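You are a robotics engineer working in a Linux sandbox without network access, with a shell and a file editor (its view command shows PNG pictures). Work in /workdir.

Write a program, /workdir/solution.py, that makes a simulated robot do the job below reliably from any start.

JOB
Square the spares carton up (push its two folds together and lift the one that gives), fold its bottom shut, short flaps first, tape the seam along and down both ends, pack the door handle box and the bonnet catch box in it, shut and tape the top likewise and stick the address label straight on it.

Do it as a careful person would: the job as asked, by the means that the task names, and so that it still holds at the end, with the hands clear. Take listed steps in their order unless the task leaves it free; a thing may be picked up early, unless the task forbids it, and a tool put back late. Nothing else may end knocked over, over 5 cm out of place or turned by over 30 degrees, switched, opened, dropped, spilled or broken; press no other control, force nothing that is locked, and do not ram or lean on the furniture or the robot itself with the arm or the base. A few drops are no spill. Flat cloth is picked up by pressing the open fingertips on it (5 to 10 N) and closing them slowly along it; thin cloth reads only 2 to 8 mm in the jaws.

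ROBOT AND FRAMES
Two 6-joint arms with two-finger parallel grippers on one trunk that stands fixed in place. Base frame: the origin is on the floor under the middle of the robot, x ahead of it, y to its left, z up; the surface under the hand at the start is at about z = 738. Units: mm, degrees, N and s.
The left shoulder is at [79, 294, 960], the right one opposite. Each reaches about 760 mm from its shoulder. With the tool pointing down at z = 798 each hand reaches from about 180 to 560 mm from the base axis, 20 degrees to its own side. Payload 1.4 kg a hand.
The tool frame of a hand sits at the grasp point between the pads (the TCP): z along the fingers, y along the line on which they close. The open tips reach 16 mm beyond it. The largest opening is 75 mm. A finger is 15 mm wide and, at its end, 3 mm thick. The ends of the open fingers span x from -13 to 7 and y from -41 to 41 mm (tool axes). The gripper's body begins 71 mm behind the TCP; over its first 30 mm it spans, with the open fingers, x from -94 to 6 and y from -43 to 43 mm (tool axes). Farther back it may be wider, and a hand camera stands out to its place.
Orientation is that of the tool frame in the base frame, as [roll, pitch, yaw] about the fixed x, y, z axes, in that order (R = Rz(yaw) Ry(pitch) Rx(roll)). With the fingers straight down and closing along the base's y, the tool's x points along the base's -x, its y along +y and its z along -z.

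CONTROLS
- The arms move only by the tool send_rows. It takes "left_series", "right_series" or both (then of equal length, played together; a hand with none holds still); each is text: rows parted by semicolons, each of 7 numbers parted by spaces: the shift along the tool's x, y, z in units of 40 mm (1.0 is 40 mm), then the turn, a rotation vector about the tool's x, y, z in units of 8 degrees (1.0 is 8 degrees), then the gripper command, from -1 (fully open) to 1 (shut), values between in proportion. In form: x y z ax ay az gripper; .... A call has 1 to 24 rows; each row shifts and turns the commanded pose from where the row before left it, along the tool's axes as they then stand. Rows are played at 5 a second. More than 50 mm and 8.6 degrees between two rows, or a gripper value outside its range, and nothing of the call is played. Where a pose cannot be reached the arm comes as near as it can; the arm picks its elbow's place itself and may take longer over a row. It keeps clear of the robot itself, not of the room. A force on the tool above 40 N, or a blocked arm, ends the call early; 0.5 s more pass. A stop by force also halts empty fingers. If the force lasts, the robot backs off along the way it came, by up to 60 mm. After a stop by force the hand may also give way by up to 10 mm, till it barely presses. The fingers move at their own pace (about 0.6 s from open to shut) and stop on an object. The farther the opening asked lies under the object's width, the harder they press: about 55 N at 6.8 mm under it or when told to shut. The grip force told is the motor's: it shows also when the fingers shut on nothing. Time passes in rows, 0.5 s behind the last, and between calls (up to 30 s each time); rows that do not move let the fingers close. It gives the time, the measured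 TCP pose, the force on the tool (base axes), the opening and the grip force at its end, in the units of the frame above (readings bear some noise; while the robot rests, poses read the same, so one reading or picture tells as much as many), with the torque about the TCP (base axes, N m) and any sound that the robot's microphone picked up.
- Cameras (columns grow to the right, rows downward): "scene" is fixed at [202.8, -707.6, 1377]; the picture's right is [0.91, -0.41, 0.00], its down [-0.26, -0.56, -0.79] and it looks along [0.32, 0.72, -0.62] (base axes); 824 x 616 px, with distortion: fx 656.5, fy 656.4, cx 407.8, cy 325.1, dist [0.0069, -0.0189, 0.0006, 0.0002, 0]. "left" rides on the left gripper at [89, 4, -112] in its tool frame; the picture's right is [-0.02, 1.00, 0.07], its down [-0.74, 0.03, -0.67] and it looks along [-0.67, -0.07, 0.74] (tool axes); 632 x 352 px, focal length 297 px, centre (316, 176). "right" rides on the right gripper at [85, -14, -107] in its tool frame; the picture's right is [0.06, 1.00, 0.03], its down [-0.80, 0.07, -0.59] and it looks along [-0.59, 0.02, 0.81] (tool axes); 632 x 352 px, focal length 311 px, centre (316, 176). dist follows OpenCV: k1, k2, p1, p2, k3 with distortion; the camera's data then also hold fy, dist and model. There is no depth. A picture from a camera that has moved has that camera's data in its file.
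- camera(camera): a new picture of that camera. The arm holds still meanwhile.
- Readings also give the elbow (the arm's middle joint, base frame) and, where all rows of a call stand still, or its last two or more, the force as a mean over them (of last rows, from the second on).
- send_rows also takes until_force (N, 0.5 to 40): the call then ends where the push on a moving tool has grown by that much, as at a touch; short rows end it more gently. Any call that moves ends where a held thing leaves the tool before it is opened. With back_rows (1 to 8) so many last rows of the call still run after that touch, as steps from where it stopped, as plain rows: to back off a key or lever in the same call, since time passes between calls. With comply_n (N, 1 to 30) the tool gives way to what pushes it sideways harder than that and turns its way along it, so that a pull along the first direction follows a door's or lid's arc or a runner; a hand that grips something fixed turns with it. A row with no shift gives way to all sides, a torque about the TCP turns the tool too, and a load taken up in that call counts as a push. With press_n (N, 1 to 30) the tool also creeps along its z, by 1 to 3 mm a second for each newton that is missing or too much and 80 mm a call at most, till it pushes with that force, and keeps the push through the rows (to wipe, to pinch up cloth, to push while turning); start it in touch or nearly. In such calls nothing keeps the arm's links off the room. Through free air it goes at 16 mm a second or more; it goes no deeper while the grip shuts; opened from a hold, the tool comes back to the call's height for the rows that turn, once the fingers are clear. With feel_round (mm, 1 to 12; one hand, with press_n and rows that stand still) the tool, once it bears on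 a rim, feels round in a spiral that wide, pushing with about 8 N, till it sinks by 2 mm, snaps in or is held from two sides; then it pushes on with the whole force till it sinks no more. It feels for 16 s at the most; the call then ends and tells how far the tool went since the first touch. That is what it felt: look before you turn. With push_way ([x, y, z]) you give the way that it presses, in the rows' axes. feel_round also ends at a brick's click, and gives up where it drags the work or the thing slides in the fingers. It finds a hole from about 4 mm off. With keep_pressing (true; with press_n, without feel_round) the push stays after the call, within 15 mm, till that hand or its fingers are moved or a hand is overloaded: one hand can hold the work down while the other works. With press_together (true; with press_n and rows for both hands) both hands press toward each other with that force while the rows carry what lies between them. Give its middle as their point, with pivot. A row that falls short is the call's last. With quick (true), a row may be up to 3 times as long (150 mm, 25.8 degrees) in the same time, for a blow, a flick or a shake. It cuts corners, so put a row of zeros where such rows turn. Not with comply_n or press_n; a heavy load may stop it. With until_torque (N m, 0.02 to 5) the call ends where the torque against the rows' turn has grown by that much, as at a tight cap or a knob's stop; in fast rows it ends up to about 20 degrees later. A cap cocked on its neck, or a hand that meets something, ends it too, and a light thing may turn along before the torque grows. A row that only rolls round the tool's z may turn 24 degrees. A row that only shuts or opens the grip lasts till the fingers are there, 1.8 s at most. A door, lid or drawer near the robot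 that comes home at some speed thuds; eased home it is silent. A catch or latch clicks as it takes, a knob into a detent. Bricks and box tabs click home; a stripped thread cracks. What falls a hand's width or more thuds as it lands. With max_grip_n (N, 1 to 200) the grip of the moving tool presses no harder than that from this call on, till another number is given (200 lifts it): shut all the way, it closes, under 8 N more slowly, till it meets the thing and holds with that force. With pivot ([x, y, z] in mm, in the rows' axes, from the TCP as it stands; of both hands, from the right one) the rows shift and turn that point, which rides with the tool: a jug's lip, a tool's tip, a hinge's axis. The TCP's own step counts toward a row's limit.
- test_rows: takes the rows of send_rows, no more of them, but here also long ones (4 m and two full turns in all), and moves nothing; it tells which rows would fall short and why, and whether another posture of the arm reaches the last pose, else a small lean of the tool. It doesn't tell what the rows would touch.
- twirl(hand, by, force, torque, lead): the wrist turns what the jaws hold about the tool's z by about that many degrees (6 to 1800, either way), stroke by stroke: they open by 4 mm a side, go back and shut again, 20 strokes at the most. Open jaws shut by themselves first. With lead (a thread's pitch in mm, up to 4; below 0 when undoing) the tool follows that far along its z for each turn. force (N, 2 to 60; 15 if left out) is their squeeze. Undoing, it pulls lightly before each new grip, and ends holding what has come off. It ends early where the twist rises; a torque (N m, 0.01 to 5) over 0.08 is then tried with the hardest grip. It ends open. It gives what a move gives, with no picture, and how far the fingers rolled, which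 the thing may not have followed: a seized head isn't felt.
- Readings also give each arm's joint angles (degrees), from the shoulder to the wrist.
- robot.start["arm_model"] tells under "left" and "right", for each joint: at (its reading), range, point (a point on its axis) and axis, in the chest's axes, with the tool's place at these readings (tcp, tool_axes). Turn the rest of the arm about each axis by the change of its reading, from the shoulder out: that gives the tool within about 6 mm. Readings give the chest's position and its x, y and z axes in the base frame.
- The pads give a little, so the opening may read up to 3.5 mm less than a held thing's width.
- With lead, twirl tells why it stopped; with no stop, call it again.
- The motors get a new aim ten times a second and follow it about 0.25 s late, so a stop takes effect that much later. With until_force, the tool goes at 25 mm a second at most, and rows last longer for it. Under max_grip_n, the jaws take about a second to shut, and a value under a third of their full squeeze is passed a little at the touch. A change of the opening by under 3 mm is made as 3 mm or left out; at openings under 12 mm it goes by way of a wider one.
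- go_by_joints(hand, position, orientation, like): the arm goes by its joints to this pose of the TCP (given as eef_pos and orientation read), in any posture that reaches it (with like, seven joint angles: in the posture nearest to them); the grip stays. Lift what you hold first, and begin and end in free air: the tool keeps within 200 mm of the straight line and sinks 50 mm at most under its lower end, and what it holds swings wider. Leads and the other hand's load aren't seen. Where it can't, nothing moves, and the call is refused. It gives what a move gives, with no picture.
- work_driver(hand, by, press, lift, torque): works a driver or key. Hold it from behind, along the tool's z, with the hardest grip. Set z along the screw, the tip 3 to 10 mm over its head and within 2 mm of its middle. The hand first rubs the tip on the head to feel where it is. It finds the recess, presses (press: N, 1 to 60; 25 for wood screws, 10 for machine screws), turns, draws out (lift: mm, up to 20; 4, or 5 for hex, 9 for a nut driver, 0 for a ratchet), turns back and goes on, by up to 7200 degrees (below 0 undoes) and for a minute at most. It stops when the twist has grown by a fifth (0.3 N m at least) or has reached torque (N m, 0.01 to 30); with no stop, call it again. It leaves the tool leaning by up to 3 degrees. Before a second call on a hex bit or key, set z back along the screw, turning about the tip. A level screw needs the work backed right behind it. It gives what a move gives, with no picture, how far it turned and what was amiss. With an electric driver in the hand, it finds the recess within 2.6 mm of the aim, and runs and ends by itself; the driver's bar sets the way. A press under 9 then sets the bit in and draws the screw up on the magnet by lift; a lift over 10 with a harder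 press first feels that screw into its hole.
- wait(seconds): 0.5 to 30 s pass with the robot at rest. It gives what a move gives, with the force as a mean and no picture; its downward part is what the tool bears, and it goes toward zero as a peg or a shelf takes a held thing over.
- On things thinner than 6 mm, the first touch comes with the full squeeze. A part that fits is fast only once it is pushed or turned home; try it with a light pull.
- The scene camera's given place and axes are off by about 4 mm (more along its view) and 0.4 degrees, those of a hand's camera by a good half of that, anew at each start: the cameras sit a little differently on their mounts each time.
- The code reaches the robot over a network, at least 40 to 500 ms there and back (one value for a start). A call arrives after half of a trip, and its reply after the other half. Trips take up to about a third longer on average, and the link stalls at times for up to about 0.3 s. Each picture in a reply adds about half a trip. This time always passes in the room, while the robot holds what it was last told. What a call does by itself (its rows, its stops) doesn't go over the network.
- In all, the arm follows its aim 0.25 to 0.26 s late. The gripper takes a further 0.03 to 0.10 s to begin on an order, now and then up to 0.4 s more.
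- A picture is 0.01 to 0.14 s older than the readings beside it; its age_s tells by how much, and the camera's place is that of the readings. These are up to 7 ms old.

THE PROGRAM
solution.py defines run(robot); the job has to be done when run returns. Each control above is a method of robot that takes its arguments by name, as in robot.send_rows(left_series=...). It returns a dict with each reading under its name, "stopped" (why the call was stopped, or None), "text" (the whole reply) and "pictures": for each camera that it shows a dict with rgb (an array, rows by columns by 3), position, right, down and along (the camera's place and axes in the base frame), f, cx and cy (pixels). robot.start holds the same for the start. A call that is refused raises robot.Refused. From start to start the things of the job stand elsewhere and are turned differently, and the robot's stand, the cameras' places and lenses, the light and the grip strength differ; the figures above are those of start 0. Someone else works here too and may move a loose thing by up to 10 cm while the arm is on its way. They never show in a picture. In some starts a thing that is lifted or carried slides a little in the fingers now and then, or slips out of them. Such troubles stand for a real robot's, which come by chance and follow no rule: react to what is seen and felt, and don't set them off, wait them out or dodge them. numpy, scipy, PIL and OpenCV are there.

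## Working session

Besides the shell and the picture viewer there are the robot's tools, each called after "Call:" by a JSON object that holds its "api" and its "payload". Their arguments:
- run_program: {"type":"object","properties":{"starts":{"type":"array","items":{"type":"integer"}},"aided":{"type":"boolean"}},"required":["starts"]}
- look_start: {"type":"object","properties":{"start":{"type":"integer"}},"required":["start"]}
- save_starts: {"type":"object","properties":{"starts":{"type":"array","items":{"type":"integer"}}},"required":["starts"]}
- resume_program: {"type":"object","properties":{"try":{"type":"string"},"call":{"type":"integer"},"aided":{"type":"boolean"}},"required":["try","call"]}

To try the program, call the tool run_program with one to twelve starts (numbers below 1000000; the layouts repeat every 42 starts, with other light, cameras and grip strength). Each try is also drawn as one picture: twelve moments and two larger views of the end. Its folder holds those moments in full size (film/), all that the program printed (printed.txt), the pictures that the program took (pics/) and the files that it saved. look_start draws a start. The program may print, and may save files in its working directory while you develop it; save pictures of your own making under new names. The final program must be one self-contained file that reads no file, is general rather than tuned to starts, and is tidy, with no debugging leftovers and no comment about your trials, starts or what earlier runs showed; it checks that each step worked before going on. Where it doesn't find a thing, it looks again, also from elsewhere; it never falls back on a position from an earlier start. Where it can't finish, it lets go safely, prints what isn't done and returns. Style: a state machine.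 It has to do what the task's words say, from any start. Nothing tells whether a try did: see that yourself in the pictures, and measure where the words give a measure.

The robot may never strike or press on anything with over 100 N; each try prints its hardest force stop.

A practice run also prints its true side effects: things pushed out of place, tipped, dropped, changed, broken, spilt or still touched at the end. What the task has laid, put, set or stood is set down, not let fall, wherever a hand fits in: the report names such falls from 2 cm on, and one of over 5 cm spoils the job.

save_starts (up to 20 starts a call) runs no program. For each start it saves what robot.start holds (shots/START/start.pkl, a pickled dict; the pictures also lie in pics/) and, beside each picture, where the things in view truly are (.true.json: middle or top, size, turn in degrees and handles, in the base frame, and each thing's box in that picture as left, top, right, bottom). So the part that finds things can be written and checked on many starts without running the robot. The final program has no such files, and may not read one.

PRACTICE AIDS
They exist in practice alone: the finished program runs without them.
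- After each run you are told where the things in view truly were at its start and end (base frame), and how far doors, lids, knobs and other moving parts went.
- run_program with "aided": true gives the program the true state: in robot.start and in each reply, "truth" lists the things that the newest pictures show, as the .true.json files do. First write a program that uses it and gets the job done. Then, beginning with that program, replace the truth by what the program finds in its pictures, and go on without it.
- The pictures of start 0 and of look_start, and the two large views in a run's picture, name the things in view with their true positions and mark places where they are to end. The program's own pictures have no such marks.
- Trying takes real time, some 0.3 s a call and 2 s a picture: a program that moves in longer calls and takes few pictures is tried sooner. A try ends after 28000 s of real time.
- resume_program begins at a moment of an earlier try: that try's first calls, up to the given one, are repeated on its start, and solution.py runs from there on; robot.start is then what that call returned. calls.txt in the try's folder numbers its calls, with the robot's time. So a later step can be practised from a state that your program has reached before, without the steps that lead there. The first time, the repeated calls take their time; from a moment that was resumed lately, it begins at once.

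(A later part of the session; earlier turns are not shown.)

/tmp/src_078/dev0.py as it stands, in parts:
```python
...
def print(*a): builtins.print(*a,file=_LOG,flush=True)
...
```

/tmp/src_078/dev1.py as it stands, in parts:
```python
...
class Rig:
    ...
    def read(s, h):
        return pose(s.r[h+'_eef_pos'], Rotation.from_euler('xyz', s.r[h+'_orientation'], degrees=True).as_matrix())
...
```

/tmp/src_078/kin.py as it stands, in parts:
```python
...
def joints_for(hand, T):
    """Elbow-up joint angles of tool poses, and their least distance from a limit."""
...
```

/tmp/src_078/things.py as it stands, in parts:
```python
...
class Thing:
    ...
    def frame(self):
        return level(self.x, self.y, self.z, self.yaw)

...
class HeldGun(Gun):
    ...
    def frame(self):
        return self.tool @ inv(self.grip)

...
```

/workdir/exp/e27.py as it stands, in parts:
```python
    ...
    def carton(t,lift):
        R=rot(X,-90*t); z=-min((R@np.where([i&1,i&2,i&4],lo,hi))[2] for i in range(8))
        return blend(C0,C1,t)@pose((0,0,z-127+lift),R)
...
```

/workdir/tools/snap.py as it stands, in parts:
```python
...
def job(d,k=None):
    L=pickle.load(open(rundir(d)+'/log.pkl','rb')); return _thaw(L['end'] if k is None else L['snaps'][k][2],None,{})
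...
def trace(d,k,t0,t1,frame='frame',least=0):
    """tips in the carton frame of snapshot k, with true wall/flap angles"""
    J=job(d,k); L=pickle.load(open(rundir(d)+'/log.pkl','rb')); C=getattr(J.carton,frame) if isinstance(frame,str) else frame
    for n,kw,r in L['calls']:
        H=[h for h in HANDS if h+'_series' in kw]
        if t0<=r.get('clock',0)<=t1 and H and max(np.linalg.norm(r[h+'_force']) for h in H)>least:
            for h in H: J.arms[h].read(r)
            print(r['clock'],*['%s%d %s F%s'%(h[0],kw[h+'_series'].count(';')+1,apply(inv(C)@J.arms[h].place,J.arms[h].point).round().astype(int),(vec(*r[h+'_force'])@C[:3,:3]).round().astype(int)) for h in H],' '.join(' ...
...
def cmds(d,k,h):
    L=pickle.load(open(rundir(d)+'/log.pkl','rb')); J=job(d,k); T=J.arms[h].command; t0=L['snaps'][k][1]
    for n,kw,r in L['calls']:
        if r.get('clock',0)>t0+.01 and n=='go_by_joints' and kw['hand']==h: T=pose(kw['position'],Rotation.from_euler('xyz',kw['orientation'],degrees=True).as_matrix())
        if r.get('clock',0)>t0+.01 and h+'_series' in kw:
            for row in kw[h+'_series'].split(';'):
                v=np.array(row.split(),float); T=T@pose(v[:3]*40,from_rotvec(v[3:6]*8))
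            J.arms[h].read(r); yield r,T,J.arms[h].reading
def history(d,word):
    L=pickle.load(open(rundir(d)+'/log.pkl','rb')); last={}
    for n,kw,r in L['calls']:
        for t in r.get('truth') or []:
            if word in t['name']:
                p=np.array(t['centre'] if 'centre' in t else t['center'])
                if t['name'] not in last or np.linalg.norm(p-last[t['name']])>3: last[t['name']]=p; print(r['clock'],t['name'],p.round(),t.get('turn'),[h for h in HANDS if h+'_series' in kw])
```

```bash
cd /workdir; N=22 python3 s.py 078 | grep -v "NOT FOUND lie\|peak MB" | cut -c1-175
```

```text
== 078_start1 35:recover t1954 snaps 906
  tape #94 [18. 15. 15. 17. 18.] top min 31 nan 0 [26. 23. 19. 21. 21.]
  [19:pack t1176] ! 1217.7 the right forearm leant on something, up to 5 N
  [24:tape t1600] ! 1620.0 heard: thud
  [24:tape t1600] tape: stopped in row 13 (right hand): the held thing left the tool; the commanded pose is now the measured one
  [25:recover t1621] see tape g #137 (718 -580 73) err [-39 22 13] -2.4 tilt 176 0.69
  [25:recover t1621] see tape g #137 (738 -596 78) err [-19 6 13] 3.3 tilt 176 0.93 lie 90
  [25:recover t1621] see tape g #139 (756 -590 53) err [-2 12 13] -21.6 tilt 176 0.48
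  [25:recover t1621] see tape g #139 (767 -595 76) err [10 7 13] 0.6 tilt 176 0.52 lie 180
  [25:recover t1621] see tape g #139 (744 -589 76) err [-13 13 13] 1.3 tilt 176 0.29 lie 90
  [25:recover t1621] see tape g #141 (756 -594 51) err [-1 7 13] -24.1 tilt 176 0.42
  [25:recover t1621] see tape g #141 (768 -598 75) err [10 3 13] 0.1 tilt 176 0.40 lie 180
  [25:recover t1621] see tape g #141 (745 -594 75) err [-12 8 13] 0.4 tilt 176 0.29 lie 90
  [26:fetch_gun t1681] see tape g #145 (769 -594 76) err [12 8 13] 1.0 tilt 176 0.39 lie 180
  [26:fetch_gun t1681] fetch_gun: the tape gun is out of reach
  [27:recover t1692] see tape g #146 (704 -796 -102) err [ -53 -195 14] 3.3 tilt 176 0.51
  [27:recover t1692] see tape g #146 (771 -593 75) err [14 8 13] 0.3 tilt 176 0.40 lie 180
  [27:recover t1692] see tape g #146 (655 -788 -116) err [-103 -186 14] -11.5 tilt 176 0.46 lie -90
  [27:recover t1692] see tape g #148 (771 -593 75) err [14 8 13] 0.3 tilt 176 -0.17 NOT FOUND
== 078_start10 36:clear t2125 snaps 1078 1959
  [7:square t437] square: the fold did not give
  tape #109 [24. 26. 24. 29. 27.] top min 80 nan 0 [45. 37. 43. 47. 48.]
  [28:fold_long t1626] see carton #147 (386 -76 -40) err [-1 -1 3] -0.6 skew 93/92 rblf 84/82 33/34 72/88 0/-1 0.59
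  tape #163 [18. 18. 19. 22. 12.] top min 58 nan 0 [17. 40. 50. 58. 60.]
  label #168 at [ 3. 33.] yaw -4.9 like 0.92
  The carton is packed, taped and labelled.
== 078_start11 27:recover t1288 snaps 894
  tape #88 [15. 14. 13. 10. 11.] top min 47 nan 0 [37. 20. 20. 21. 20.]
  [16:pack t1062] see door h #97 (363 95 144) err [ 2 -3 0] -0.7 -0.10 NOT FOUND
  [16:pack t1062] pack: the door handle box is no longer where it was
  [18:pack t1100] see door h #101 (363 93 144) err [ 1 -5 0] -0.8 -0.09 NOT FOUND
  [18:pack t1100] pack: the door handle box is no longer where it was
  [20:pack t1146] see door h #106 (361 93 144) err [ 0 -5 0] -0.7 -0.10 NOT FOUND
  [20:pack t1146] pack: the door handle box is no longer where it was
  [22:pack t1186] see door h #111 (362 92 144) err [ 1 -6 0] -0.9 -0.10 NOT FOUND
  [22:pack t1186] pack: the door handle box is no longer where it was
  [24:pack t1224] see door h #115 (362 94 144) err [ 1 -4 0] -0.8 -0.10 NOT FOUND
  [24:pack t1224] pack: the door handle box is no longer where it was
  [26:pack t1272] see door h #120 (361 96 144) err [ 0 -2 0] -0.7 -0.09 NOT FOUND
  [26:pack t1272] pack: the door handle box is no longer where it was
  Not done: pack the door handle box; pack the bonnet catch box; fold the top; tape the top; stick the label on straight; put the tape gun back
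== 078_start12 40:recover t1904 snaps 767
  tape #90 [92. 88. 96. 26. 33.] top min 81 nan 0 [49. 39. 36. 30. 25.]
  [15:arrange t918] arrange: stopped in row 24 (left hand): the force on the tool passed its limit at 50 N (the readings are from after the stop); the commanded pose is n
  [18:arrange t1025] arrange: stopped in row 24 (left hand): the force on the tool passed its limit at 58 N (the readings are from after the stop); the commanded pose is n
  [21:arrange t1070] arrange: the door handle box could not be moved
  [29:pack t1332] ! 1367.6 the right forearm leant on something, up to 5 N
  [34:tape t1737] tape: stopped in row 16 (right hand): the held thing left the tool; the commanded pose is now the measured one
  [35:recover t1755] see tape g #157 (448 -473 101) err [17 16 0] 2.0 0.29 lie 90
  [35:recover t1755] see tape g #157 (439 -473 105) err [ 7 15 0] 5.9 0.29 lie -90
  [35:recover t1755] see tape g #159 (424 -479 100) err [-8 10 0] 0.9 0.88
  [35:recover t1755] see tape g #161 (423 -479 100) err [-8 10 0] 1.0 0.88
  [35:recover t1755] see tape g #161 (443 -476 103) err [12 12 0] 4.6 0.25 lie 90
  [36:fetch_gun t1812] see tape g #165 (424 -478 100) err [-8 10 0] 1.0 0.76
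  [36:fetch_gun t1812] see tape g #166 (424 -478 100) err [-8 10 0] 1.0 0.81
  [36:fetch_gun t1812] see tape g #166 (424 -479 100) err [-8 10 0] 1.0 0.79
  tape #172 [92. 88. 96. 26. 33.] top min 81 nan 0 [49. 39. 36. 30. 25.]
  [39:take_gun t1882] take_gun: stopped in row 9 (right hand): the held thing left the tool; the commanded pose is now the measured one
== 078_start13 32:recover t2338 snaps 751
  [8:take_gun t565] see tape g #73 (504 -550 -12) err [10 -4 1] 1.3 0.83
  tape #83 [21. 20. 20. 20. 25.] top min 47 nan 0 [27. 27. 31. 33. 34.]
  [20:fold_short t1049] see carton #106 (362 -37 -83) err [ 32 -24 2] -9.5 skew 97/92 rblf 3/0 -3/-33 6/1 -6/-28 0.65
  [20:fold_short t1049] see carton #109 (320 -42 -82) err [4 3 2] -5.3 skew 97/92 rblf -3/0 -18/-45 -6/-7 -18/-28 0.70
  [20:fold_short t1049] see carton #112 (366 -71 -77) err [-6 -2 2] 2.6 skew 88/92 rblf 0/0 -18/-45 -6/-5 -18/-28 0.71
  [20:fold_short t1049] see carton #115 (375 -70 -84) err [-9 -2 2] 1.2 skew 88/92 rblf 0/0 -18/-45 -3/-5 -18/-28 0.70
  [20:fold_short t1049] see carton #118 (374 -70 -85) err [-10 -2 2] 0.7 skew 91/92 rblf 81/83 -18/-45 93/89 -18/-28 0.82
  [21:fold_long t1273] see carton #121 (389 -69 -43) err [-5 -4 2] -1.3 skew 93/92 rblf 81/83 -18/-45 90/89 -18/-28 0.79
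  [21:fold_long t1273] see carton #124 (388 -71 -42) err [-6 -7 2] -0.6 skew 93/92 rblf 81/83 -18/-45 90/89 -18/-28 0.76
  [21:fold_long t1273] see carton #127 (413 -24 -43) err [-1 0 2] -0.8 skew 92/92 rblf 81/83 -18/-45 90/89 -18/-17 0.80
  [21:fold_long t1273] fold_long: the long flaps do not stay down
  [22:recover t1430] see carton #130 (415 -24 -43) err [1 0 2] -0.7 skew 91/92 rblf 81/83 -18/-45 90/89 -18/-17 0.82
  [23:fold_long t1453] see carton #133 (386 -70 -43) err [0 2 2] -2.4 skew 93/92 rblf 81/83 -18/-45 93/89 -18/-17 0.82
  [23:fold_long t1453] see carton #136 (385 -72 -42) err [-1 0 2] -1.7 skew 93/92 rblf 81/83 -18/-45 81/89 -18/-17 0.76
  [23:fold_long t1453] see carton #139 (414 -31 -49) err [-2 -1 2] -0.7 skew 93/92 rblf 81/83 -18/-45 90/89 -12/-12 0.83
  [23:fold_long t1453] fold_long: the long flaps do not stay down
  [24:recover t1618] see carton #142 (415 -31 -48) err [-1 -1 2] -0.6 skew 92/92 rblf 81/83 -18/-45 90/89 -12/-12 0.83
  [25:fold_long t1640] see carton #145 (386 -72 -41) err [-2 0 2] -0.7 skew 92/92 rblf 81/83 -18/-45 93/89 -12/-12 0.79
  [25:fold_long t1640] see carton #148 (388 -71 -41) err [0 1 2] -0.2 skew 92/92 rblf 81/83 -18/-45 93/89 -15/-13 0.78
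  [25:fold_long t1640] see carton #151 (420 -33 -49) err [ 1 -2 2] -1.2 skew 91/92 rblf 81/83 -18/-45 96/89 -9/-8 0.83
  [25:fold_long t1640] fold_long: the long flaps do not stay down
  [26:recover t1800] see carton #154 (421 -30 -49) err [1 0 2] -0.8 skew 91/92 rblf 81/83 -18/-45 90/89 -9/-8 0.82
== 078_start16 21:recover t1202 snaps
  [3:lay_out t254] lay_out: stopped in row 8 (right hand): the held thing left the tool; the commanded pose is now the measured one
  [4:recover t329] see bonnet #53 (565 9 -103) err [12 -7 -6] -2.8 tilt 2 0.20 lie 90
  [5:lay_out t378] see bonnet #62 (550 -3 -94) err [ -4 -18 -6] 6.1 tilt 2 0.30
  [5:lay_out t378] lay_out: the bonnet catch box is not in the jaws as it should be
  [6:recover t407] see bonnet #63 (568 -23 -95) err [-20 -15 -6] -28.8 tilt 2 -0.06 NOT FOUND
  [6:recover t407] see bonnet #63 (616 -10 -132) err [28 -2 -6] -66.4 tilt 2 0.16 lie 90
  [6:recover t407] see bonnet #65 (594 -4 -70) err [ 6 4 -6] -4.5 tilt 2 0.31
  [6:recover t407] see bonnet #65 (616 -8 -129) err [28 0 -6] -62.7 tilt 2 0.35 lie 90
  [6:recover t407] see bonnet #67 (594 -4 -70) err [ 6 4 -6] -4.5 tilt 2 0.39
  [6:recover t407] see bonnet #67 (597 -3 -74) err [ 9 5 -6] -7.9 tilt 2 0.38 lie 90
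  [7:lay_out t444] see bonnet #72 (593 -31 -57) err [ 5 -23 -6] 9.0 tilt 2 0.30
  [7:lay_out t444] lay_out: the bonnet catch box is no longer where it was
  [9:lay_out t500] see bonnet #82 (601 -46 -56) err [ 13 -38 -6] 10.3 tilt 2 0.25
  [9:lay_out t500] lay_out: the bonnet catch box is no longer where it was
  [11:lay_out t556] see bonnet #92 (592 -32 -56) err [ 4 -24 -6] 9.6 tilt 2 0.31
  [11:lay_out t556] lay_out: the bonnet catch box is no longer where it was
  [13:lay_out t612] see bonnet #102 (592 -32 -63) err [ 4 -25 -6] 3.2 tilt 2 0.28
  [20:tape t1172] sight #137 slid 34 swung 4.6 support 1246
  [20:tape t1172] tape: the tape gun has shifted in the jaws
  Not done: tape the bottom; pack the door handle box; pack the bonnet catch box; fold the top; tape the top; stick the label on straight; put the tape 
== 078_start37 32:clear t1809 snaps 831 1605
  tape #92 [16. 19. 13. 12. 9.] top min 23 nan 0 [42. 17. 16. 16. 16.]
  [20:pack t1112] ! 1144.8 the right forearm leant on something, up to 4 N
  tape #144 [16. 17. 16. 18. 17.] top min 24 nan 0 [60. 18. 16. 15. 14.]
  [30:check_label t1743] see carton #149 (415 -98 -44) err [ 1 -4 3] -0.6 skew 93/92 rblf 84/90 84/90 93/90 69/90 0.37
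  label #149 at [-3. 32.] yaw -0.0 like 0.94
  The carton is packed, taped and labelled.
== 078_start4 34:clear t2295 snaps 1046 2033
  tape #101 [13. 14. 14. 18. 25.] top min 62 nan 0 [34. 37. 33. 34. 31.]
  [14:check_turn t1193] see carton #107 (480 -95 -59) err [-1 0 0] -0.1 skew 92/88 rblf 0/90 0/90 0/90 0/90 0.95
  [22:pack t1477] ! 1517.9 the right forearm leant on something, up to 5 N
  [22:pack t1477] ! 1519.1 the right forearm leant on something, up to 7 N
  tape #157 [15. 13. 11. 17. 23.] top min 55 nan 0 [34. 31. 30. 28. 29.]
  label #165 at [-5. 34.] yaw -1.1 like 0.91
  The carton is packed, taped and labelled.
== 078_start40 24:recover t1476 snaps 902
  tape #88 [16. 12. 13. 15. 22.] top min 39 nan 0 [20. 10. 11. 12. 13.]
  [17:pack t1096] ! 1144.0 heard: thud
  [18:check_pack t1145] check_pack: the door handle box is not seen in the carton
  [19:recover t1166] recover: the door handle box was not found
  [20:recover t1245] ! 1253.7 heard: thud
  [20:recover t1245] recover: the door handle box was not found
  [21:recover t1296] recover: the door handle box was not found
  [22:recover t1353] recover: the door handle box was not found
  [23:recover t1416] recover: the door handle box was not found
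  Not done: pack the door handle box; pack the bonnet catch box; fold the top; tape the top; stick the label on straight; put the tape gun back
== 078_start9 37:clear t2378 snaps 984 2017
  tape #89 [15. 15. 15. 16. 19.] top min 27 nan 0 [21. 19. 18. 17. 17.]
  [18:pack t1272] pack: stopped in row 5 (left hand): the held thing left the tool; the commanded pose is now the measured one
  [19:recover t1303] see bonnet #109 (379 195 -47) err [-1 0 0] -4.6 0.31 lie 90
  [19:recover t1303] see carton #114 (410 -30 -76) err [-2 -1 2] -1.1 skew 92/93 rblf 0/0 0/1 0/0 69/1 0.72
  [20:pack t1351] pack: stopped in row 6 (left hand): the held thing left the tool; the commanded pose is now the measured one
  [27:tape t1908] see carton #151 (415 -99 -45) err [-3 -1 2] -1.2 skew 93/92 rblf 93/89 51/53 90/89 81/53 0.85
  [27:tape t1908] tape: stopped in row 23 (right hand): the held thing left the tool; the commanded pose is now the measured one
  [28:recover t2044] see tape g #153 (502 -481 37) err [ 4 52 0] 13.2 -0.34 NOT FOUND
  [28:recover t2044] see tape g #153 (554 -460 63) err [56 74 0] 39.5 0.32 lie 90
  [28:recover t2044] see tape g #155 (554 -460 63) err [56 74 0] 39.5 -0.17 NOT FOUND
  [28:recover t2044] see tape g #155 (624 -557 -17) err [126 -23 1] -40.6 0.76 lie 90
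  [28:recover t2044] see tape g #155 (628 -554 -14) err [130 -20 1] -37.4 0.75 lie -90
  [28:recover t2044] see tape g #157 (629 -569 -6) err [131 -35 1] -29.6 0.58 lie 180
  [28:recover t2044] see tape g #157 (432 -582 -146) err [-66 -48 0] 10.3 0.76 lie 90
  [28:recover t2044] see tape g #157 (430 -580 -145) err [-68 -46 0] 11.8 0.77 lie -90
  [30:recover t2157] see carton #165 (416 -99 -45) err [-2 -1 2] -0.8 skew 94/93 rblf 114/90 78/90 90/90 69/90 0.92
  tape #170 [16. 16. 17. 18. 22.] top min 17 nan 0 [19. 19. 19. 18. 17.]
  [35:check_label t2304] see carton #175 (416 -99 -45) err [-2 -1 2] -0.6 skew 93/93 rblf 78/90 114/90 108/90 72/90 0.42
  label #175 at [ 0. 34.] yaw -0.7 like 0.92
```

```bash
cd /workdir && cat c.sh; sed -n '1,/^def seen/p' tools/snap.py | cut -c1-260; python3 - <<'E'
exec(open('tools/snap.py').read())
trace('078_start40$',17,1110,1146,np.eye(4))
E
```

```text
# sh c.sh SLICE [name-part] [run]: calls of the last run
d=$(ls -d runs/${3}* | tail -1); python3 - $d "$@" <<'P'
import pickle,sys
L=pickle.load(open(sys.argv[1]+'/log.pkl','rb')); C=list(enumerate(L['calls']))
s=sys.argv[2]
if s[0]=='t': a,b=map(float,s[1:].split(':')); C=[c for c in C if a<=c[1][2].get('clock',-1)<=b]
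else: C=eval('C['+s+']')
R=lambda v:' '.join('%.0f'%x for x in v)
for i,(n,k,r) in C:
    H=[h for h in('left','right') if h+'_series' in k]
    print(i+1,n[:4],r.get('clock',''),*['%s%d (%s) F(%s) w%s g%.0f'%(h[0],k[h+'_series'].count(';')+1,R(r[h+'_eef_pos']),R(r[h+'_force']),r[h+'_width'],r[h+'_grasp_force']) for h in H],r.get('heard') or '',(r.get('stopped') or '')[:50],*['| %s %s %s %s'%(R(t['centre']),t.get('yaw',''),t.get('tilt',''),t.get('now','')) for t in r.get('truth') or [] if len(sys.argv)>3 and sys.argv[3] and sys.argv[3] in t['name']])
P
"""J=job('059',k): the Job of a snapshot (k=None: end), offline"""
import sys,pickle,glob,os,time
exec(open('/workdir/tools/off.py').read())
for _n in ('ways','job'): exec(compile(open('/workdir/src/%s.py'%_n).read(),'/workdir/src/%s.py'%_n,'exec'))
_h=open('/workdir/src/hooks.py').read(); exec(_h[_h.index('def _thaw'):_h.index('class _Rec')])
def job(d,k=None):
    L=pickle.load(open(rundir(d)+'/log.pkl','rb')); return _thaw(L['end'] if k is None else L['snaps'][k][2],None,{})
def why(J,hand,T,blocks,opening=0,held=()):
    q,m=J.arms[hand].solve(T); b=arm_balls(hand,q,opening,held); g=np.array([gaps_to_blocks(b,[k]) for k in blocks+TRUNK])[:,1:-4]; i,j=np.unravel_index(g.argmin(),g.shape)
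    return 'q %s margin %.0f gap %.0f block %d/%d ball %d'%(q.round(),m,g.min(),i,len(blocks),j+1)
def trace(d,k,t0,t1,frame='frame',least=0):
    """tips in the carton frame of snapshot k, with true wall/flap angles"""
    J=job(d,k); L=pickle.load(open(rundir(d)+'/log.pkl','rb')); C=getattr(J.carton,frame) if isinstance(frame,str) else frame
    for n,kw,r in L['calls']:
        H=[h for h in HANDS if h+'_series' in kw]
        if t0<=r.get('clock',0)<=t1 and H and max(np.linalg.norm(r[h+'_force']) for h in H)>least:
            for h in H: J.arms[h].read(r)
            print(r['clock'],*['%s%d %s F%s'%(h[0],kw[h+'_series'].count(';')+1,apply(inv(C)@J.arms[h].place,J.arms[h].point).round().astype(int),(vec(*r[h+'_force'])@C[:3,:3]).round().astype(int)) for h in H],' '.join('%s%.0f'%(''.join(w[0] for w in t['name']
def grid(ims,cols=3,w=421):
    ims=[cv2.resize(i,(w,w*352//632),interpolation=cv2.INTER_AREA) for i in ims]; ims+=[0*ims[0]]*(-len(ims)%cols)
    cv2.imwrite('/workdir/v/a.png',np.vstack([np.hstack(ims[i:i+cols]) for i in range(0,len(ims),cols)]))
def seen(d,nos,things=()): return [draw(v,things) for v in developed(d+'$',nos)[1].values()]
1110.8 r1 [344 107 802] F[ 0 -1 -1] lw87  
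1115.3 r7 [343 114 739] F[ 2  2 -1] lw87  
1116.2 r1 [341 111 736] F[1 0 0] lw87  
1119.4 r1 [338 111 737] F[-2 -4  0] lw87  
1120.4 r1 [338 111 737] F[-1 -1  0] lw87  
1122.8 r8 [338 111 792] F[ 0  0 -2] lw87  
1128.5 r24 [ 437 -115  954] F[ 0  1 -2] lw87  
1129.6 r2 [ 437 -140  955] F[ 1  0 -2] lw87  
1130.6 r1 [ 436 -141  960] F[ 1  1 -2] lw87  
1136.2 r24 [556 -81 906] F[-13  -7  31] lw87 ft-8 bt19 lt-3  
1137.3 r1 [565 -78 905] F[-15  -7  30] lw87 ft-7 bt19 lt-3  
1138.4 r1 [567 -77 908] F[-13  -4  30] lw87 ft-7 bt19 lt-3  
1144.0 r24 [ 439 -139  960] F[ 0  0 -1] bt5 lw88 ft5 thud 
```

```bash
cd /workdir && sh c.sh t1119:1146 "door h" 078_start40 | cut -c1-150; python3 - <<'E'
exec(open('tools/snap.py').read())
history('078_start40$','door h')
J=job('078_start40$',17); print(J.carton.frame[:3,3],J.carton.yaw)
E
sed -n '/^def box_grip/,/^def label_grip/p' src/ways.py; grep -n "^1[4-9]\|^20" runs/078_start13/out.txt; sh c.sh t990:1030 "bonnet" 078_start13 | cut -c1-150
```

```text
543 send 1119.4 r1 (344 117 765) F(-2 -4 -0) w43.4 g17   | 350 102 757 -80.0 0 
544 send 1120.4 r1 (345 117 766) F(-1 -1 -0) w43.4 g17   | 350 102 757 -80.0 0 
545 send 1122.8 r8 (343 116 820) F(-0 0 -2) w43.4 g17   | 348 102 810 -80.0 1 
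546 send 1128.5 r24 (438 -114 977) F(0 1 -2) w43.4 g17   | 435 -115 974 144.0 17 
547 send 1129.6 r2 (439 -139 978) F(1 0 -2) w43.4 g17   | 436 -139 975 132.0 17 
548 send 1130.6 r1 (438 -140 984) F(1 1 -2) w43.4 g17   | 435 -139 981 132.0 17 
549 send 1136.2 r24 (552 -80 931) F(-13 -7 31) w43.0 g16   | 552 -82 944 133.0 45 
550 send 1137.3 r1 (561 -78 930) F(-15 -7 30) w43.0 g17   | 562 -79 944 133.0 49 
551 send 1138.4 r1 (563 -76 934) F(-13 -4 30) w52.1 g0   | 570 -72 942 135.0 32 
552 send 1144.0 r24 (440 -139 983) F(0 0 -1) w52.8 g0 thud  | 341 -248 767 134.0 82 
553 wait 1145.3   | 324 -263 761 131.0 90 
2.5 door handle box [453.  -4. 756.] None ['left']
270.1 door handle box [452.  -4. 817.] None ['left']
272.0 door handle box [348. 101. 815.] None ['left']
273.8 door handle box [350. 101. 774.] None ['left']
276.3 door handle box [350. 101. 757.] None ['left']
1122.8 door handle box [348. 102. 810.] None ['right']
1128.5 door handle box [ 435. -115.  974.] None ['right']
1129.6 door handle box [ 436. -139.  975.] None ['right']
1130.6 door handle box [ 435. -139.  981.] None ['right']
1136.2 door handle box [552. -82. 944.] None ['right']
1137.3 door handle box [562. -79. 944.] None ['right']
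1138.4 door handle box [570. -72. 942.] None ['right']
1144.0 door handle box [ 341. -248.  767.] None ['right']
1145.3 door handle box [ 324. -263.  761.] None []
1249.4 door handle box [ 310. -263.  759.] None ['right']
1253.7 door handle box [ 204. -302.   16.] None ['right']
[ 439.2 -149.1  726.8] -50.074987994127966
def box_grip(box, side, pitch, roll):
    """A hand that holds a box across its width, near its top, in the box's frame."""
    return pose(Z * (box.size[2] - 7), rot(X, roll) @ rot(Z, 90 - 90 * side) @ rot(Y, -pitch) @ TOOL_DOWN)


def in_carton(carton, box, end, x, y, z, pitch, lean):
    """A hand that holds a box at a height over the carton's floor, its camera toward one end."""
    return carton.frame @ pose((end * x, y, z + box.size[2] + 1),
                               rot(X, lean) @ rot(Z, 90 - 90 * end) @ rot(Y, -pitch) @ TOOL_DOWN)


def packing_way(carton, box, first, end, pitch, lean):
    """A box goes down the middle of the carton and then aside, the hand leaning clear of the
    wall: the first box to the far side, the second to the near one."""
    at = partial(in_carton, carton, box, end)
    aside, last = (63 - box.girth / 2, 19) if first else (box.girth / 2 - 53, -9)
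    return [at(-10, 0, 212, pitch, lean), at(-10, 0, 150, 0.7 * pitch, 0.7 * lean),
            at(-6, 0, 95, 3 + 0.3 * pitch, 0.3 * lean), at(10, 0.25 * aside, 62, 8, 0.3 * last),
            at(12, 0.75 * aside, 33, 6, 0.7 * last), at(12, aside, 0.42 * abs(last), 6, last)]


def sweeping_way(carton, box, end, pitch, lean):
    """Shut fingers go down by the near wall and sweep a box that has fallen in to the far side."""
    at = partial(in_carton, carton, box, end)
    down = packing_way(carton, box, False, end, pitch, lean)[:4]
    return down + [at(12, -46, 36, 6, -20), at(12, -50, 9, 6, -23), at(12, -15, 10, 6, -7),
                   (at(12, 66 - box.girth, 10, 6, 9), 1.2 * carton.frame[:3, 1])] + down[::-1]


PACKING = (EITHER, (0, 16, 32), (-15, 0, 15, 25))


def gun_grip(side, pitch, roll=0, along=-64):
    """A hand on the gun's handle, in the gun's frame; with side -1 its camera faces the nose."""
    return pose((along, -17, 26), rot(X, roll) @ rot(Y, -pitch) @ TOOL_DOWN @ rot(Z, 90 - 90 * side))


TAPING_GRIP = gun_grip(-1, 24)
GUN_GRIPS = np.array([gun_grip(side, pitch, roll) for roll in (0, 10, -10, 18, -18, 26, -26)
                      for pitch in (24, 12, 3, 36, 48, -12, -24) for side in EITHER if pitch > 0 or side < 0])
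TAKING_UP = np.array([[pose(65 * Z) @ TAPING_GRIP, TAPING_GRIP]])
ON_BACK = pose((0, 48, -4))                 # where the handle is when the gun lies plate up


def hoisting_way(side, pitch, lean):
    """In the gun's frame: the hand comes down on the end of the handle and raises it till the
    gun hangs from it. Backwards, it lays a hanging gun down."""
    return np.array([pose(R=rot(X, lean * z / 250)) @ pose((x, 0, z)) @ gun_grip(side, pitch, along=-122)
                     for x, z in ((0, 65), (0, 0), (9, 69), (48, 149), (113, 207), (172, 250))])


HOISTING = (EITHER, (24, 5, 42), (0, 15, -15, 28, -28))


def taping_way(top, grip, path):
    """Stations for the roller: along the seam, height, the handle's slope, and the push."""
    way = []
    for along, up, slope, push in path:
        turn = axes(-Y, X * cos(slope) - Z * sin(slope))
        inward = -Z - 0.1 * X if up > 10 else -np.sign(along) * X
        way.append((top @ pose(vec(along, 0, up) - turn @ Gun.point, turn) @ grip,
                    push * top[:3, :3] @ inward))
    return way


TAPE_APPROACH = [(150, 70, 75, 0), (150, -20, 84, 0), (135, -47, 87, 0)]
TAPE_START = [(121, -46, 87, 2), (121, -46, 87, 5), (121, -32, 87, 5)]
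TAPE_UP = [(121, -18, 87, 4.5), (121, -6, 86, 2.5), (119, 7, 84, 1)]
TAPE_ON = [(along, 12.5, 85, push) for along, push in ((88, 3.5), (76, 6), (62, 9), (46, 9), (28, 9))]
TAPE_ALONG = [(28 - 19 * i, 12.5, 85 - 7.5 * i, 9 - i / 3) for i in range(7)]
TAPE_DOWN = [(-95, 12.5, 39, 4), (-104, 12.5, 39, 1.5), (-117, 10.5, 39, 0.2), (-124, -11, 39, 0.5),
             (-121, -16, 39, 2.5), *[(-121, up, 39, 5) for up in (-27, -39, -50)]]
TAPE_CUT = [(-121, -51, 52, 5), (-123, -52, 61, 5), (-126, -53, 70, 5)]
TAPE_LEAVE = [(-150, -57, 60, 0), (-156, -20, 52, 0)]


def shutting_way(top, lean):
    """The open fingers press both long flaps down near the left end."""
    return [touch(top, rot(Y, -lean) @ TOOL_DOWN, (along, 0, up), -Z * down) for along, up, down in (
        (-65, 100, 0), (-65, 45, 0), (-65, 35, 8), (-65, 15, 14), (-65, 0, 16), (-70, 10, 0),
        (-90, 50, 0))]


SHUTTING = [(40, 34, 28)]


def pressing_way(top, point, force, bearing, tilt, roll):
    """Shut fingers come down on a point of the top."""
    turn = stance(1, tilt, twist=bearing) @ rot(Z, roll)
    return [touch(top, turn, (*point, up), -Z * down) for up, down in ((28, 0), (3, 0), (3, force))]


PRESSING = (range(0, 360, 15), (25, 40, 55, 65), range(0, 360, 45))


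def steadying_way(top, *option):
    return pressing_way(top, (-15, 45), 15, *option)


def label_grip(side, pitch, slant):
58:14 pack t892 cpu98
62:15 check_pack t932 cpu99
65:16 pack t950 cpu105
67:17 arrange t955 cpu106
69:18 pack t991 cpu115
73:19 check_pack t1032 cpu116
76:20 fold_short t1049 cpu123
528 wait 990.9   | 358 258 756 29.0 0 
529 send 993.0 l7 (254 238 947) F(1 -1 -1) w74.6 g0   | 358 258 756 29.0 0 
530 wait 994.1   | 358 258 756 29.0 0 
532 send 995.2 l1 (254 238 947) F(0 0 0) w74.6 g0   | 358 258 756 29.0 0 
533 send 997.2 r7 (214 -309 1081) F(-0 1 1) w74.9 g0   | 358 258 756 29.0 0 
534 send 1001.8 l19 (356 258 827) F(-0 -1 -0) w74.6 g0   | 358 258 756 29.0 0 
535 send 1002.5 l1 (359 259 828) F(-1 -1 -0) w74.6 g0   | 358 258 756 29.0 0 
536 wait 1003.6   | 358 258 756 29.0 0 
538 send 1006.1 l7 (364 259 763) F(-0 -0 0) w74.6 g0   | 358 258 756 29.0 0 
539 send 1007.0 l1 (360 259 761) F(0 0 1) w74.6 g0   | 358 258 756 29.0 0 
540 send 1009.6 l1 (360 259 761) F(-0 -1 0) w47.6 g17   | 358 258 756 29.0 0 
541 send 1010.4 l1 (360 259 761) F(-0 -1 1) w47.6 g17   | 358 258 756 29.0 0 
542 send 1012.6 l8 (358 258 820) F(0 -1 -2) w47.6 g16   | 355 258 815 29.0 0 
543 send 1016.7 l17 (408 -38 991) F(-1 2 -2) w47.6 g16   | 406 -26 983 -50.0 5 
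544 send 1017.5 l1 (409 -37 987) F(-2 2 -2) w47.6 g16   | 406 -26 980 -50.0 5 
545 send 1023.2 l24 (404 -70 783) F(-2 1 -1) w47.6 g16   | 403 -58 778 -52.0 9 
546 send 1024.2 l2 (403 -71 775) F(0 -2 2) w47.6 g16   | 401 -58 770 -51.0 9 
547 send 1025.6 l1 (403 -72 774) F(-0 0 1) w57.5 g0   | 400 -58 763 -51.0 0 
```

```bash
cd /workdir && python3 - <<'E'
exec(open('tools/snap.py').read())
trace('078_start13$',20,1025,1085,'frame')
E
sed -n 73,80p runs/078_start13/out.txt | cut -c1-140; sed -n '/^class Carton/,/^class Bench/p' src/things.py; grep -n "def arm_balls" -B22 -A22 src/kin.py
```

```text
1025.6 l1 [ 15 -28  21] F[-1  0  1] lw88  
1030.6 l22 [ -3   0 226] F[ 0  0 -1] lw88  
1034.0 l8 [-64 -21 235] F[2 0 1] lw88  
1035.0 l1 [-64 -21 234] F[1 1 0] lw88  
1038.9 r9 [ 28 -85 171] F[ 0 -1  0] lw88  
1050.8 l1 [-64 -21 235] F[1 0 0] r1 [ 25 -88 166] F[-1  0 -1] bt-10 lw88  T[  8 -14]
1056.4 l21 [-114   18  106] F[-7  4 14] bt-26 ft-85 lw88  
1059.9 r12 [134  26 153] F[ 8  2 18] bt-58 ft-42 lw88  T[-3 -8]
1064.9 l22 [-92  22  68] F[-8  7 -1] r22 [128 -53 147] F[ 9  1 14] bt-53 lw88 ft-23  
1066.8 l6 [-87  12  69] F[-8  4  0] r6 [123 -84 147] F[12  2 16] bt-54 lw88 ft-24  T[-2 -2]
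1068.0 l3 [-81  13  71] F[-6  3  0] r3 [ 113 -101  146] F[11  2 16] bt-55 ft-25 lw88  T[-2 -1]
1071.7 l15 [-106   27   70] F[ 2  0 -1] r15 [131 -83 124] F[ 3  3 12] bt-67 ft-32 lw88  T[ 4 -4]
1073.9 l7 [-72 -27 248] F[-1 -1 -1] bt-45 ft-32 lw88  T[ 22 -15]
1075.1 l1 [-72 -27 250] F[1 0 0] bt-45 ft-32 lw88  T[ 22 -15]
1079.1 r10 [  38 -151  219] F[ 1 -3 -5] lt5 bt-35 lw88 ft-33  T[37 16]
1080.3 r1 [  24 -140  240] F[ 1 -1 -1] ft-33 bt-28 lw88  
19 check_pack t1032 cpu116
  see carton #103 (408 -33 -49) err [-1  1  2] -0.6 skew 92/92 rblf 0/-0 3/1 0/-1 0/1 0.82
  see bonnet #103 (394 -55 -50) err [ 0 -3  5] -0.5  0.28
20 fold_short t1049 cpu123
  see carton #106 (362 -37 -83) err [ 32 -24   2] -9.5 skew 97/92 rblf 3/0 -3/-33 6/1 -6/-28 0.65
  see carton #109 (320 -42 -82) err [4 3 2] -5.3 skew 97/92 rblf -3/0 -18/-45 -6/-7 -18/-28 0.70
  see carton #112 (366 -71 -77) err [-6 -2  2] 2.6 skew 88/92 rblf 0/0 -18/-45 -6/-5 -18/-28 0.71
  see carton #115 (375 -70 -84) err [-9 -2  2] 1.2 skew 88/92 rblf 0/0 -18/-45 -3/-5 -18/-28 0.70
class Carton(Thing):
    """A tube of 210 by 150 mm inside, with x along its length. Lying, its top points along y.
    Standing, each side names the angle by which its upper flap is folded in."""

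    name, size, sure = "carton", (364, 254, 14), 0.2

    def __init__(self):
        super().__init__()
        self.lying, self.skew, self.lower = True, 2.0, 0
        self.right = self.back = self.left = self.front = 0.0

    @classmethod
    def standing(cls, frame, lower):
        carton = cls()
        carton.lying, carton.skew, carton.lower = False, 90.0, lower
        carton.put(frame)
        return carton

    @property
    def tube(self):
        """The frame in the middle of the tube, with z toward the end that is worked on."""
        if self.lying:
            return self.frame @ pose(Z * (CARD + 75 * sin(self.skew)), rot(X, 90))
        return self.frame @ pose(Z * self.waist)

    @property
    def waist(self):
        """The height of its middle when it stands: on its bottom, or on its open flaps."""
        return 54.5 if self.lower else 127

    @property
    def middle(self):
        return self.tube[:3, 3]

    @property
    def top(self):
        return self.tube @ pose(54 * Z)

    def walls(self):
        """For each side, in the tube's frame: the hinge of its flap (x along it, y outward,
        z up), half its length and half its height."""
        across, out = vec(cos(self.skew), sin(self.skew), 0), vec(sin(self.skew), -cos(self.skew), 0)
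        places = [(105 * X, out, 75, 46.7), (75 * across, Y, 105, 50.6)]
        places += [(-middle, -outward, *sizes) for middle, outward, *sizes in places]
        return {side: (level(*middle[:2], height, heading(outward) - 90), length, height)
                for side, (middle, outward, length, height) in zip(SIDES, places)}

    def hinge(self, side):
        return self.tube @ self.walls()[side][0]

    def panels(self, tube):
        """The blocks of the upper flap, the wall and the lower flap of each side."""
        panels = []
        for side, (hinge, length, height) in self.walls().items():
            hinge, flap = tube @ hinge, ((2.5 - length, 0, 0), (length - 2.5, CARD, FLAP))
            under = pose(-2 * height * Z, rot(Y, 180) @ rot(X, self.lower))
            panels += [block(hinge @ pose(R=rot(X, getattr(self, side))), *flap),
                       block(hinge, (-length, 0, -2 * height), (length, CARD, 0)),
                       block(hinge @ under, *flap)]
        return panels

    def blocks(self):
        return super().blocks() if self.skew < 20 else self.panels(self.tube)

    def parts(self):
        return [(apply(frame, CUBE * half), "card")
                for frame, half in self.panels(inv(self.frame) @ self.tube)]

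    def guesses(self):
        guesses = [copy.copy(self), copy.copy(self)]
        guesses[1].lying = not self.lying
        return guesses[:1 if self.skew < 20 else 2]

    def sketch(self):
        if self.skew < 20:
            return [(slab((-180, -126, 0), (180, 126, 10)), "card"),
                    (slab((25, -6, 12), (125, 20, 12)), "ink")]
        return [(slab((-108, -78, 0), (108, 78, 100)), "card")]

    def edge_support(self, views, side):
        """How well the pictures show the edges of a flap where other panels do not hide them."""
        panels = self.blocks()
        frame, half = panels.pop(3 * SIDES.index(side))
        ends = [((-1, 1), (1, 1), 16), ((-1, -.4), (-1, 1), 5), ((1, -.4), (1, 1), 5)]
        rim = [np.linspace((a[0], y, a[1]), (b[0], y, b[1]), n) for a, b, n in ends for y in (-1, 1)]
        points = apply(frame, np.vstack(rim) * half)
        along = np.vstack([np.gradient(line, axis=0) for line in rim]) @ frame[:3, :3].T
        frames, halves = np.array([inv(f) for f, _ in panels]), np.array([[h] for _, h in panels])
        total = 0
        for view in views:
            start = apply(frames, points)
            sight = apply(frames, view.place[None, :3, 3]) - start + 1e-9
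            near, far = np.sort([(-halves - start) / sight, (halves - start) / sight], 0)
            hidden = np.any(np.maximum(near.max(-1), 0.01) < far.min(-1), 0)
            x, y = unit(view.pixels(points + along) - view.pixels(points) + 1e-9).T
            across, down = view.sample(view.slopes, points[None])[0].T
            edge = np.clip((np.abs(across * y - down * x) - np.abs(across * x + down * y)) / 0.07, 0, 1)
            total += (edge - 0.25) @ (view.sample(view.free, points[None])[0] * ~hidden)
        return total

    def read_flaps(self, views):
        """Fits the flaps one by one, once from where they are taken to be and once from upright."""
        def merit(side, angle):
            setattr(self, side, angle)
            return self.support(views)[0] / 60 + self.edge_support(views, side)

        readings = []
        for _ in range(2):
            for side in SIDES:
                setattr(self, side, max(np.arange(-18.0, 115, 3), key=partial(merit, side)))
            edges = sum(self.edge_support(views, side) for side in SIDES)
            readings.append((self.support(views)[0] / 60 + edges, [getattr(self, side) for side in SIDES]))
            self.set_flaps(0.0, self.lower)
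        vars(self).update(zip(SIDES, max(readings)[1]))

    def set_flaps(self, upper, lower):
        vars(self).update(dict.fromkeys(SIDES, upper), lower=lower)

    def contains(self, thing):
        return np.all(np.abs(apply(inv(self.frame), thing.middle)[:2]) < (105, 75))

    def tape_contrast(self, views):
        """Down the left end, along the top and down the right end: by how much the colour of the
        seam differs from that of the card on both sides; NaN where no picture shows it."""
        faces = [(pose((-109, 0, -26), rot(Y, -90)), 16), (np.eye(4), 96), (pose((109, 0, -26), rot(Y, 90)), 16)]
        contrasts = []
        for face, half in faces:
            face, contrast = self.top @ face, vec(np.nan)
            grid = apply(face, [[(x, y + dy, 0) for y in (-43, 0, 43) for dy in range(-9, 10, 3)]
                                for x in range(-half, half + 1, 8)])
            for view in views:
                if unit(view.place[:3, 3] - face[:3, 3]) @ face[:3, 2] > 0.3:
                    strips = np.log(view.sample(view.rgb, grid).reshape(-1, 3, 7, 3).mean(2) + 8)
                    strips[view.sample(view.free, grid).reshape(-1, 3, 7).min(2) < 0.99] = np.nan
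                    contrast = np.fmax(contrast, np.fmin(*np.linalg.norm(np.diff(strips, axis=1), axis=2).T))
            contrasts.append(contrast)
        return contrasts

    def open_to(self, skew):
        """Opens the lying tube about its lower wall."""
        self.put(self.frame @ pose(75 * (cos(skew) - cos(self.skew)) * X))
        self.skew = skew

    def search(self, views, reach, others=()):
        yaw = self.yaw
        super().search(views, reach, others)
        if self.skew >= 20:
            self.yaw = yaw

    def fit(self, views):
        def merit(skew):
            self.open_to(skew)
            return self.support(views)[0]

        if self.lying:
            self.set_flaps(0.0, self.lower)
            self.open_to(max((2.0, 30.0, 55.0, 85.0), key=merit))
        self.refine(views, x=15, y=15, yaw=6)
        if self.skew >= 20:
            for _ in range(2):
                if not self.lying:
                    self.read_flaps(views)
                self.refine(views, x=5, y=5, yaw=3, skew=4)
        if self.lying and not 20 <= self.skew < 150:
            self.skew = 2.0
            self.refine(views, x=5, y=5, yaw=3)


class Bench:
167-    """How far the arm's own weight and a load on the motors bend each joint beyond its reading."""
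168-    frames = link_frames(hand, q)
169-    middles = np.array([apply(F, middle) for F, middle in zip(frames, LINK_MIDDLES)])
170-    torque = np.array([LINK_WEIGHTS[i:] @ (middles[i:] - F[:3, 3]) @ np.cross(F[:3, :3] @ axis, Z)
171-                       for i, (F, axis) in enumerate(zip(frames, JOINT_AXES))]) / 1000 - load
172-    return FLEX * torque + PLAY * np.tanh(torque / 0.1)
173-
174-
175-# ---------------------------------------------------------------- clearance
176-# An arm is a set of balls (x, y, z, radius) on its links; the room is a set of blocks.
177-
178-LINK_BALLS = {
179-    1: [(0, 0, 0, 55), (0, 0, 100, 40), (0, 0, 180, 40)],
180-    2: [(0, 0, 0, 50), (40, 0, 30, 30), (60, 0, 55, 40), (120, 0, 60, 32), (180, 0, 60, 32)],
181-    3: [(0, 0, 0, 44), (50, 0, -30, 30), (72, 0, -74, 40)],
182-    6: [(-44, 0, -166, 42), (-44, 0, -130, 38), (-68, 20, -90, 27), (-68, -20, -90, 27),
183-        (-20, 20, -90, 27), (-20, -20, -90, 27), (20, 0, -115, 14), (55, 0, -115, 14),
184-        (92, 0, -118, 24)]}
185-FINGER_BALLS = np.array([(-82, 2, -54, 13), (-52, 2, -48, 14), (-8, 2, -48, 15), (-28, 2, -30, 13),
186-                         (-6, 2, -12, 11), (-3, 1, 10, 5)])
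187-
188-
189:def arm_balls(hand, q, opening, held=()):
190-    """The balls of an arm; the fingertips come last, after those of what it holds."""
191-    frames = link_frames(hand, q)
192-    fingers = np.repeat(FINGER_BALLS + vec(0, opening / 2, 0, 0), 2, 0)
193-    fingers[::2, 1] *= -1
194-    groups = list(LINK_BALLS.items()) + [(6, np.vstack([np.reshape(held, (-1, 4)), fingers]))]
195-    centres = np.concatenate([apply(frames[i], np.array(b)[:, :3]) for i, b in groups], -2)
196-    return centres, np.concatenate([np.array(b)[:, 3] for _, b in groups])
197-
198-
199-def shunned(balls):
200-    """An arm's balls as the other arm has to keep from them: wider about the elbow."""
201-    centres, radii = balls
202-    return centres, radii + 48 * (np.arange(len(radii)) == 4)
203-
204-
205-def block(frame, low, high):
206-    """A block that spans from low to high in a frame."""
207-    low, high = vec(*low), vec(*high)
208-    return frame @ pose((low + high) / 2), np.abs(high - low) / 2
209-
210-
211-def gaps_to_blocks(balls, blocks):
```

```bash
cd /workdir && sh c.sh t1036:1060 "carton left wall" 078_start13 | cut -c1-150; grep -n "^5[5-6][0-9] " runs/078_start13/calls.txt | sed -n 1,12p | cut -c1-100; sed -n '/^class Eyes/,$p' src/eyes.py; ls runs/078_start13/pics | sed -n '200,212p' | tr '\n' ' '
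```

```text
552 wait 1036.1   | 347 42 791   88.0
554 send 1038.9 r9 (367 -120 924) F(-1 -0 0) w74.9 g0   | 347 42 791   88.0
555 wait 1040.0   | 347 42 791   88.0
557 wait 1041.3   | 347 42 791   88.0
559 wait 1049.1   | 347 42 791   88.0
560 send 1050.8 l1 (347 -14 985) F(1 -1 0) w0.0 g46 r1 (364 -120 920) F(-0 0 -1) w2.6 g60   | 282 45 813   88.0
561 send 1056.4 l21 (349 70 855) F(-1 8 14) w0.0 g46   | 277 26 791   88.0
562 send 1059.9 r12 (518 -140 904) F(7 -5 18) w5.7 g60   | 369 -32 790   88.0
550:550 1034.0 s send_rows
551:551 1035.0 s send_rows
552:552 1036.1 s wait
553:553 1036.2 s camera
554:554 1038.9 s send_rows
555:555 1040.0 s wait
556:556 1040.1 s camera
557:557 1041.3 s wait
558:558 1041.4 s camera
559:559 1049.1 s wait
560:560 1050.8 s send_rows
561:561 1056.4 s send_rows
class Eyes:
    """Takes pictures and places them in the room."""

    def __init__(self, rig):
        self.rig, self.calibration = rig, Calibration()
        self.mounts = {hand: View(hand, rig.robot.start["pictures"][hand], rig.arms).given
                       for hand in HANDS}
        self.casts, self.random = dict.fromkeys(CAMERAS, 0), np.random.default_rng(0)

    def look(self, *cameras):
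        self.rig.wait(0.5)
        views = [View(camera, self.rig.robot.camera(camera=camera)["pictures"][camera], self.rig.arms)
                 for camera in cameras]
        for view in views:
            view.develop(self.calibration, self.casts[view.camera])
        return views

    def calibrate(self, views, features):
        """Sets cameras and arms right from pictures, and gives the places of their spots."""
        self.calibration, spots, agreeing = Calibration.fitted(views, features)
        for camera in CAMERAS:
            self.casts[camera] = colour_cast([view for view in views if view.camera == camera])
        for view in views:
            view.develop(self.calibration, self.casts[view.camera])
        for hand, arm in self.rig.arms.items():
            arm.joints = arm.joints + self.calibration.offsets[hand] - arm.offsets
            arm.offsets = self.calibration.offsets[hand]
        for hand in HANDS:
            if sum(count > 20 for view, count in zip(views, agreeing) if view.camera == hand) < 10:
                raise Trouble(f"the pictures of the {hand} camera do not agree")
        return spots

    def viewpoints(self, hand, targets, places, blocks, raised=6):
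        """Postures that face a hand's camera from places to targets, and which are free."""
        arm, other = self.rig.arms[hand], self.rig.arms[other_hand(hand)]
        sights = targets - places
        rolls = rot(Z, self.random.uniform(-120, 120, len(places)))
        turns = axes(sights, np.cross(sights, Z)) @ rolls @ rot(X, -raised)
        q, margin = arm.solve(pose(places, turns) @ inv(self.mounts[hand]))
        free = (margin > 8) & (np.clip(q[:, 0], *LOOKING_YAWS[hand]) == q[:, 0])
        free[free] = self.rig.clearance(hand, q[free], blocks, 75, arm.held, other.balls()) > 15
        if not free.any():
            raise NoRoom(f"the {hand} camera cannot be turned there")
        return q[free], places[free]

    def look_at(self, hand, target, place, blocks, across=NO_PUSH):
        """A picture of a target from about a place. A long thing, whose direction is given,
        is to run across the picture above the fingers."""
        arm = self.rig.arms[hand]
        scatter = self.random.normal(size=(4000, 3)) * self.random.uniform(10, 180, (4000, 1))
        q, places = self.viewpoints(hand, target, place + scatter, blocks, 15 if across.any() else 6)
        effort = np.linalg.norm(q - arm.joints, axis=1)
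        aligned = np.abs(link_frames(hand, q)[-1][:, :3, 1] @ across)
        best = np.argmin(np.linalg.norm(places - place, axis=1) + 0.3 * effort - 120 * aligned)
        self.rig.travel(hand, link_frames(hand, q[best])[-1], blocks)
        if arm.opening < 75 and not arm.busy:
            self.rig.jaws(**{hand: 75})
        return self.look(hand)
358_right.png 360_scene.json 360_scene.png 363_right.json 363_right.png 369_right.json 369_right.png 386_right.json 386_right.png 393_right.json 393_right.png 403_left.json 403_left.png 
```

```bash
cd /workdir && sh c.sh t1085:1140 "carton left wall" 078_start40 | cut -c1-110 | awk 'NR%3==0'; grep -B8 -A6 "^17 pack" runs/078_start40/out.txt | cut -c1-140; python3 - <<'E'
exec(open('tools/snap.py').read())
J=job('078_start40$',17); C=J.carton.frame
for r,T,R in cmds('078_start40$',17,'right'):
    if 1128<r['clock']<1139: print(r['clock'],T[:3,3],R[:3,3],np.round(joints_for('right',T)[0]),np.round(r['right_joint angles']),np.round(J.arms['right'].read_joints), [l for l in r['text'].split('\n') if 'leant' in l or 'reach' in l])
E
```

```text
527 wait 1089.6   | 379 -71 865   87.4
532 send 1099.2 l9 (276 126 954) F(0 -1 1) w74.9 g0   | 379 -71 865   87.4
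536 send 1104.8 l9 (192 214 1083) F(-0 -0 -0) w74.9 g0   | 379 -71 865   87.4
539 wait 1112.1   | 379 -71 865   87.4
543 send 1119.4 r1 (344 117 765) F(-2 -4 -0) w43.4 g17   | 379 -71 865   87.4
546 send 1128.5 r24 (438 -114 977) F(0 1 -2) w43.4 g17   | 379 -71 865   87.4
549 send 1136.2 r24 (552 -80 931) F(-13 -7 31) w43.0 g16   | 497 -10 863   87.4
  see carton #91 (398 -84 -57) err [0 1 1] -1.1 skew 88/87 rblf 108/90 111/90 108/90 108/90 0.85
14 check_turn t1028 cpu110
  see carton #94 (454 -49 -54) err [ -1  -2 -72] -0.6 skew 87/87 rblf -3/90 0/90 0/90 0/90 0.95
  see carton #94 (493 -18 -56) err [ 38  29 -48] -2.4 skew 92/87 rblf 0/90 0/90 0/90 0/90 0.95
15 pack t1048 cpu115
  see door h #95 (344 101 -80) err [ 2 -3  0] -0.8  0.31
16 arrange t1058 cpu115
  see carton #98 (439 -149 -50) err [ -2   0 -71] -0.3 skew 87/87 rblf -3/90 0/90 3/90 0/90 0.86
17 pack t1096 cpu120
  see door h #99 (344 102 -80) err [ 2 -2  0] -0.2  0.30
  see door h #100 (340 107 -81) err [-1  3  0] -1.2  0.41
  see door h #100 (341 107 -81) err [-1  3  0] -1.4  0.37
  ! 1144.0 heard: thud
18 check_pack t1145 cpu121
  see carton #103 (390 -245 -43) err [ 15  20 -36] 5.5 skew 86/92 rblf -3/-1 -18/5 3/1 -3/10 TILT 26 0.82
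1128.5 [ 440.9 -113.3  989.4] [ 438.5 -114.5  977.1] [19. 22. 78. 62.  5. 58.] [20. 22.  0. 80. 61. 86. 58.] [-2. 21. 90. 76. 29. 48.] []
1129.6 [ 441.1 -137.6  988.7] [ 438.9 -139.4  977.8] [16. 19. 83. 61.  5. 66.] [16. 20.  0. 84. 61. 86. 66.] [-2. 21. 90. 76. 29. 48.] []
1130.6 [ 441.5 -138.5  994.4] [ 437.9 -140.2  983.6] [15. 19. 82. 62.  5. 66.] [16. 19.  0. 83. 62. 86. 66.] [-2. 21. 90. 76. 29. 48.] []
1136.2 [ 487.3 -132.9  787.2] [552.  -80.1 931.1] [ 17.  39. 101.  20.  -1.  67.] [17. 28.  0. 95. 12. 81. 71.] [-2. 21. 90. 76. 29. 48.] []
1137.3 [ 486.2 -133.   777.1] [561.3 -78.3 930.2] [ 16.  40. 102.  17.  -1.  67.] [17. 29.  0. 97.  6. 80. 72.] [-2. 21. 90. 76. 29. 48.] []
1138.4 [ 486.2 -133.   777.1] [563.  -75.6 933.8] [ 16.  40. 102.  17.  -1.  67.] [17. 29.  0. 96.  6. 81. 71.] [-2. 21. 90. 76. 29. 48.] []
```

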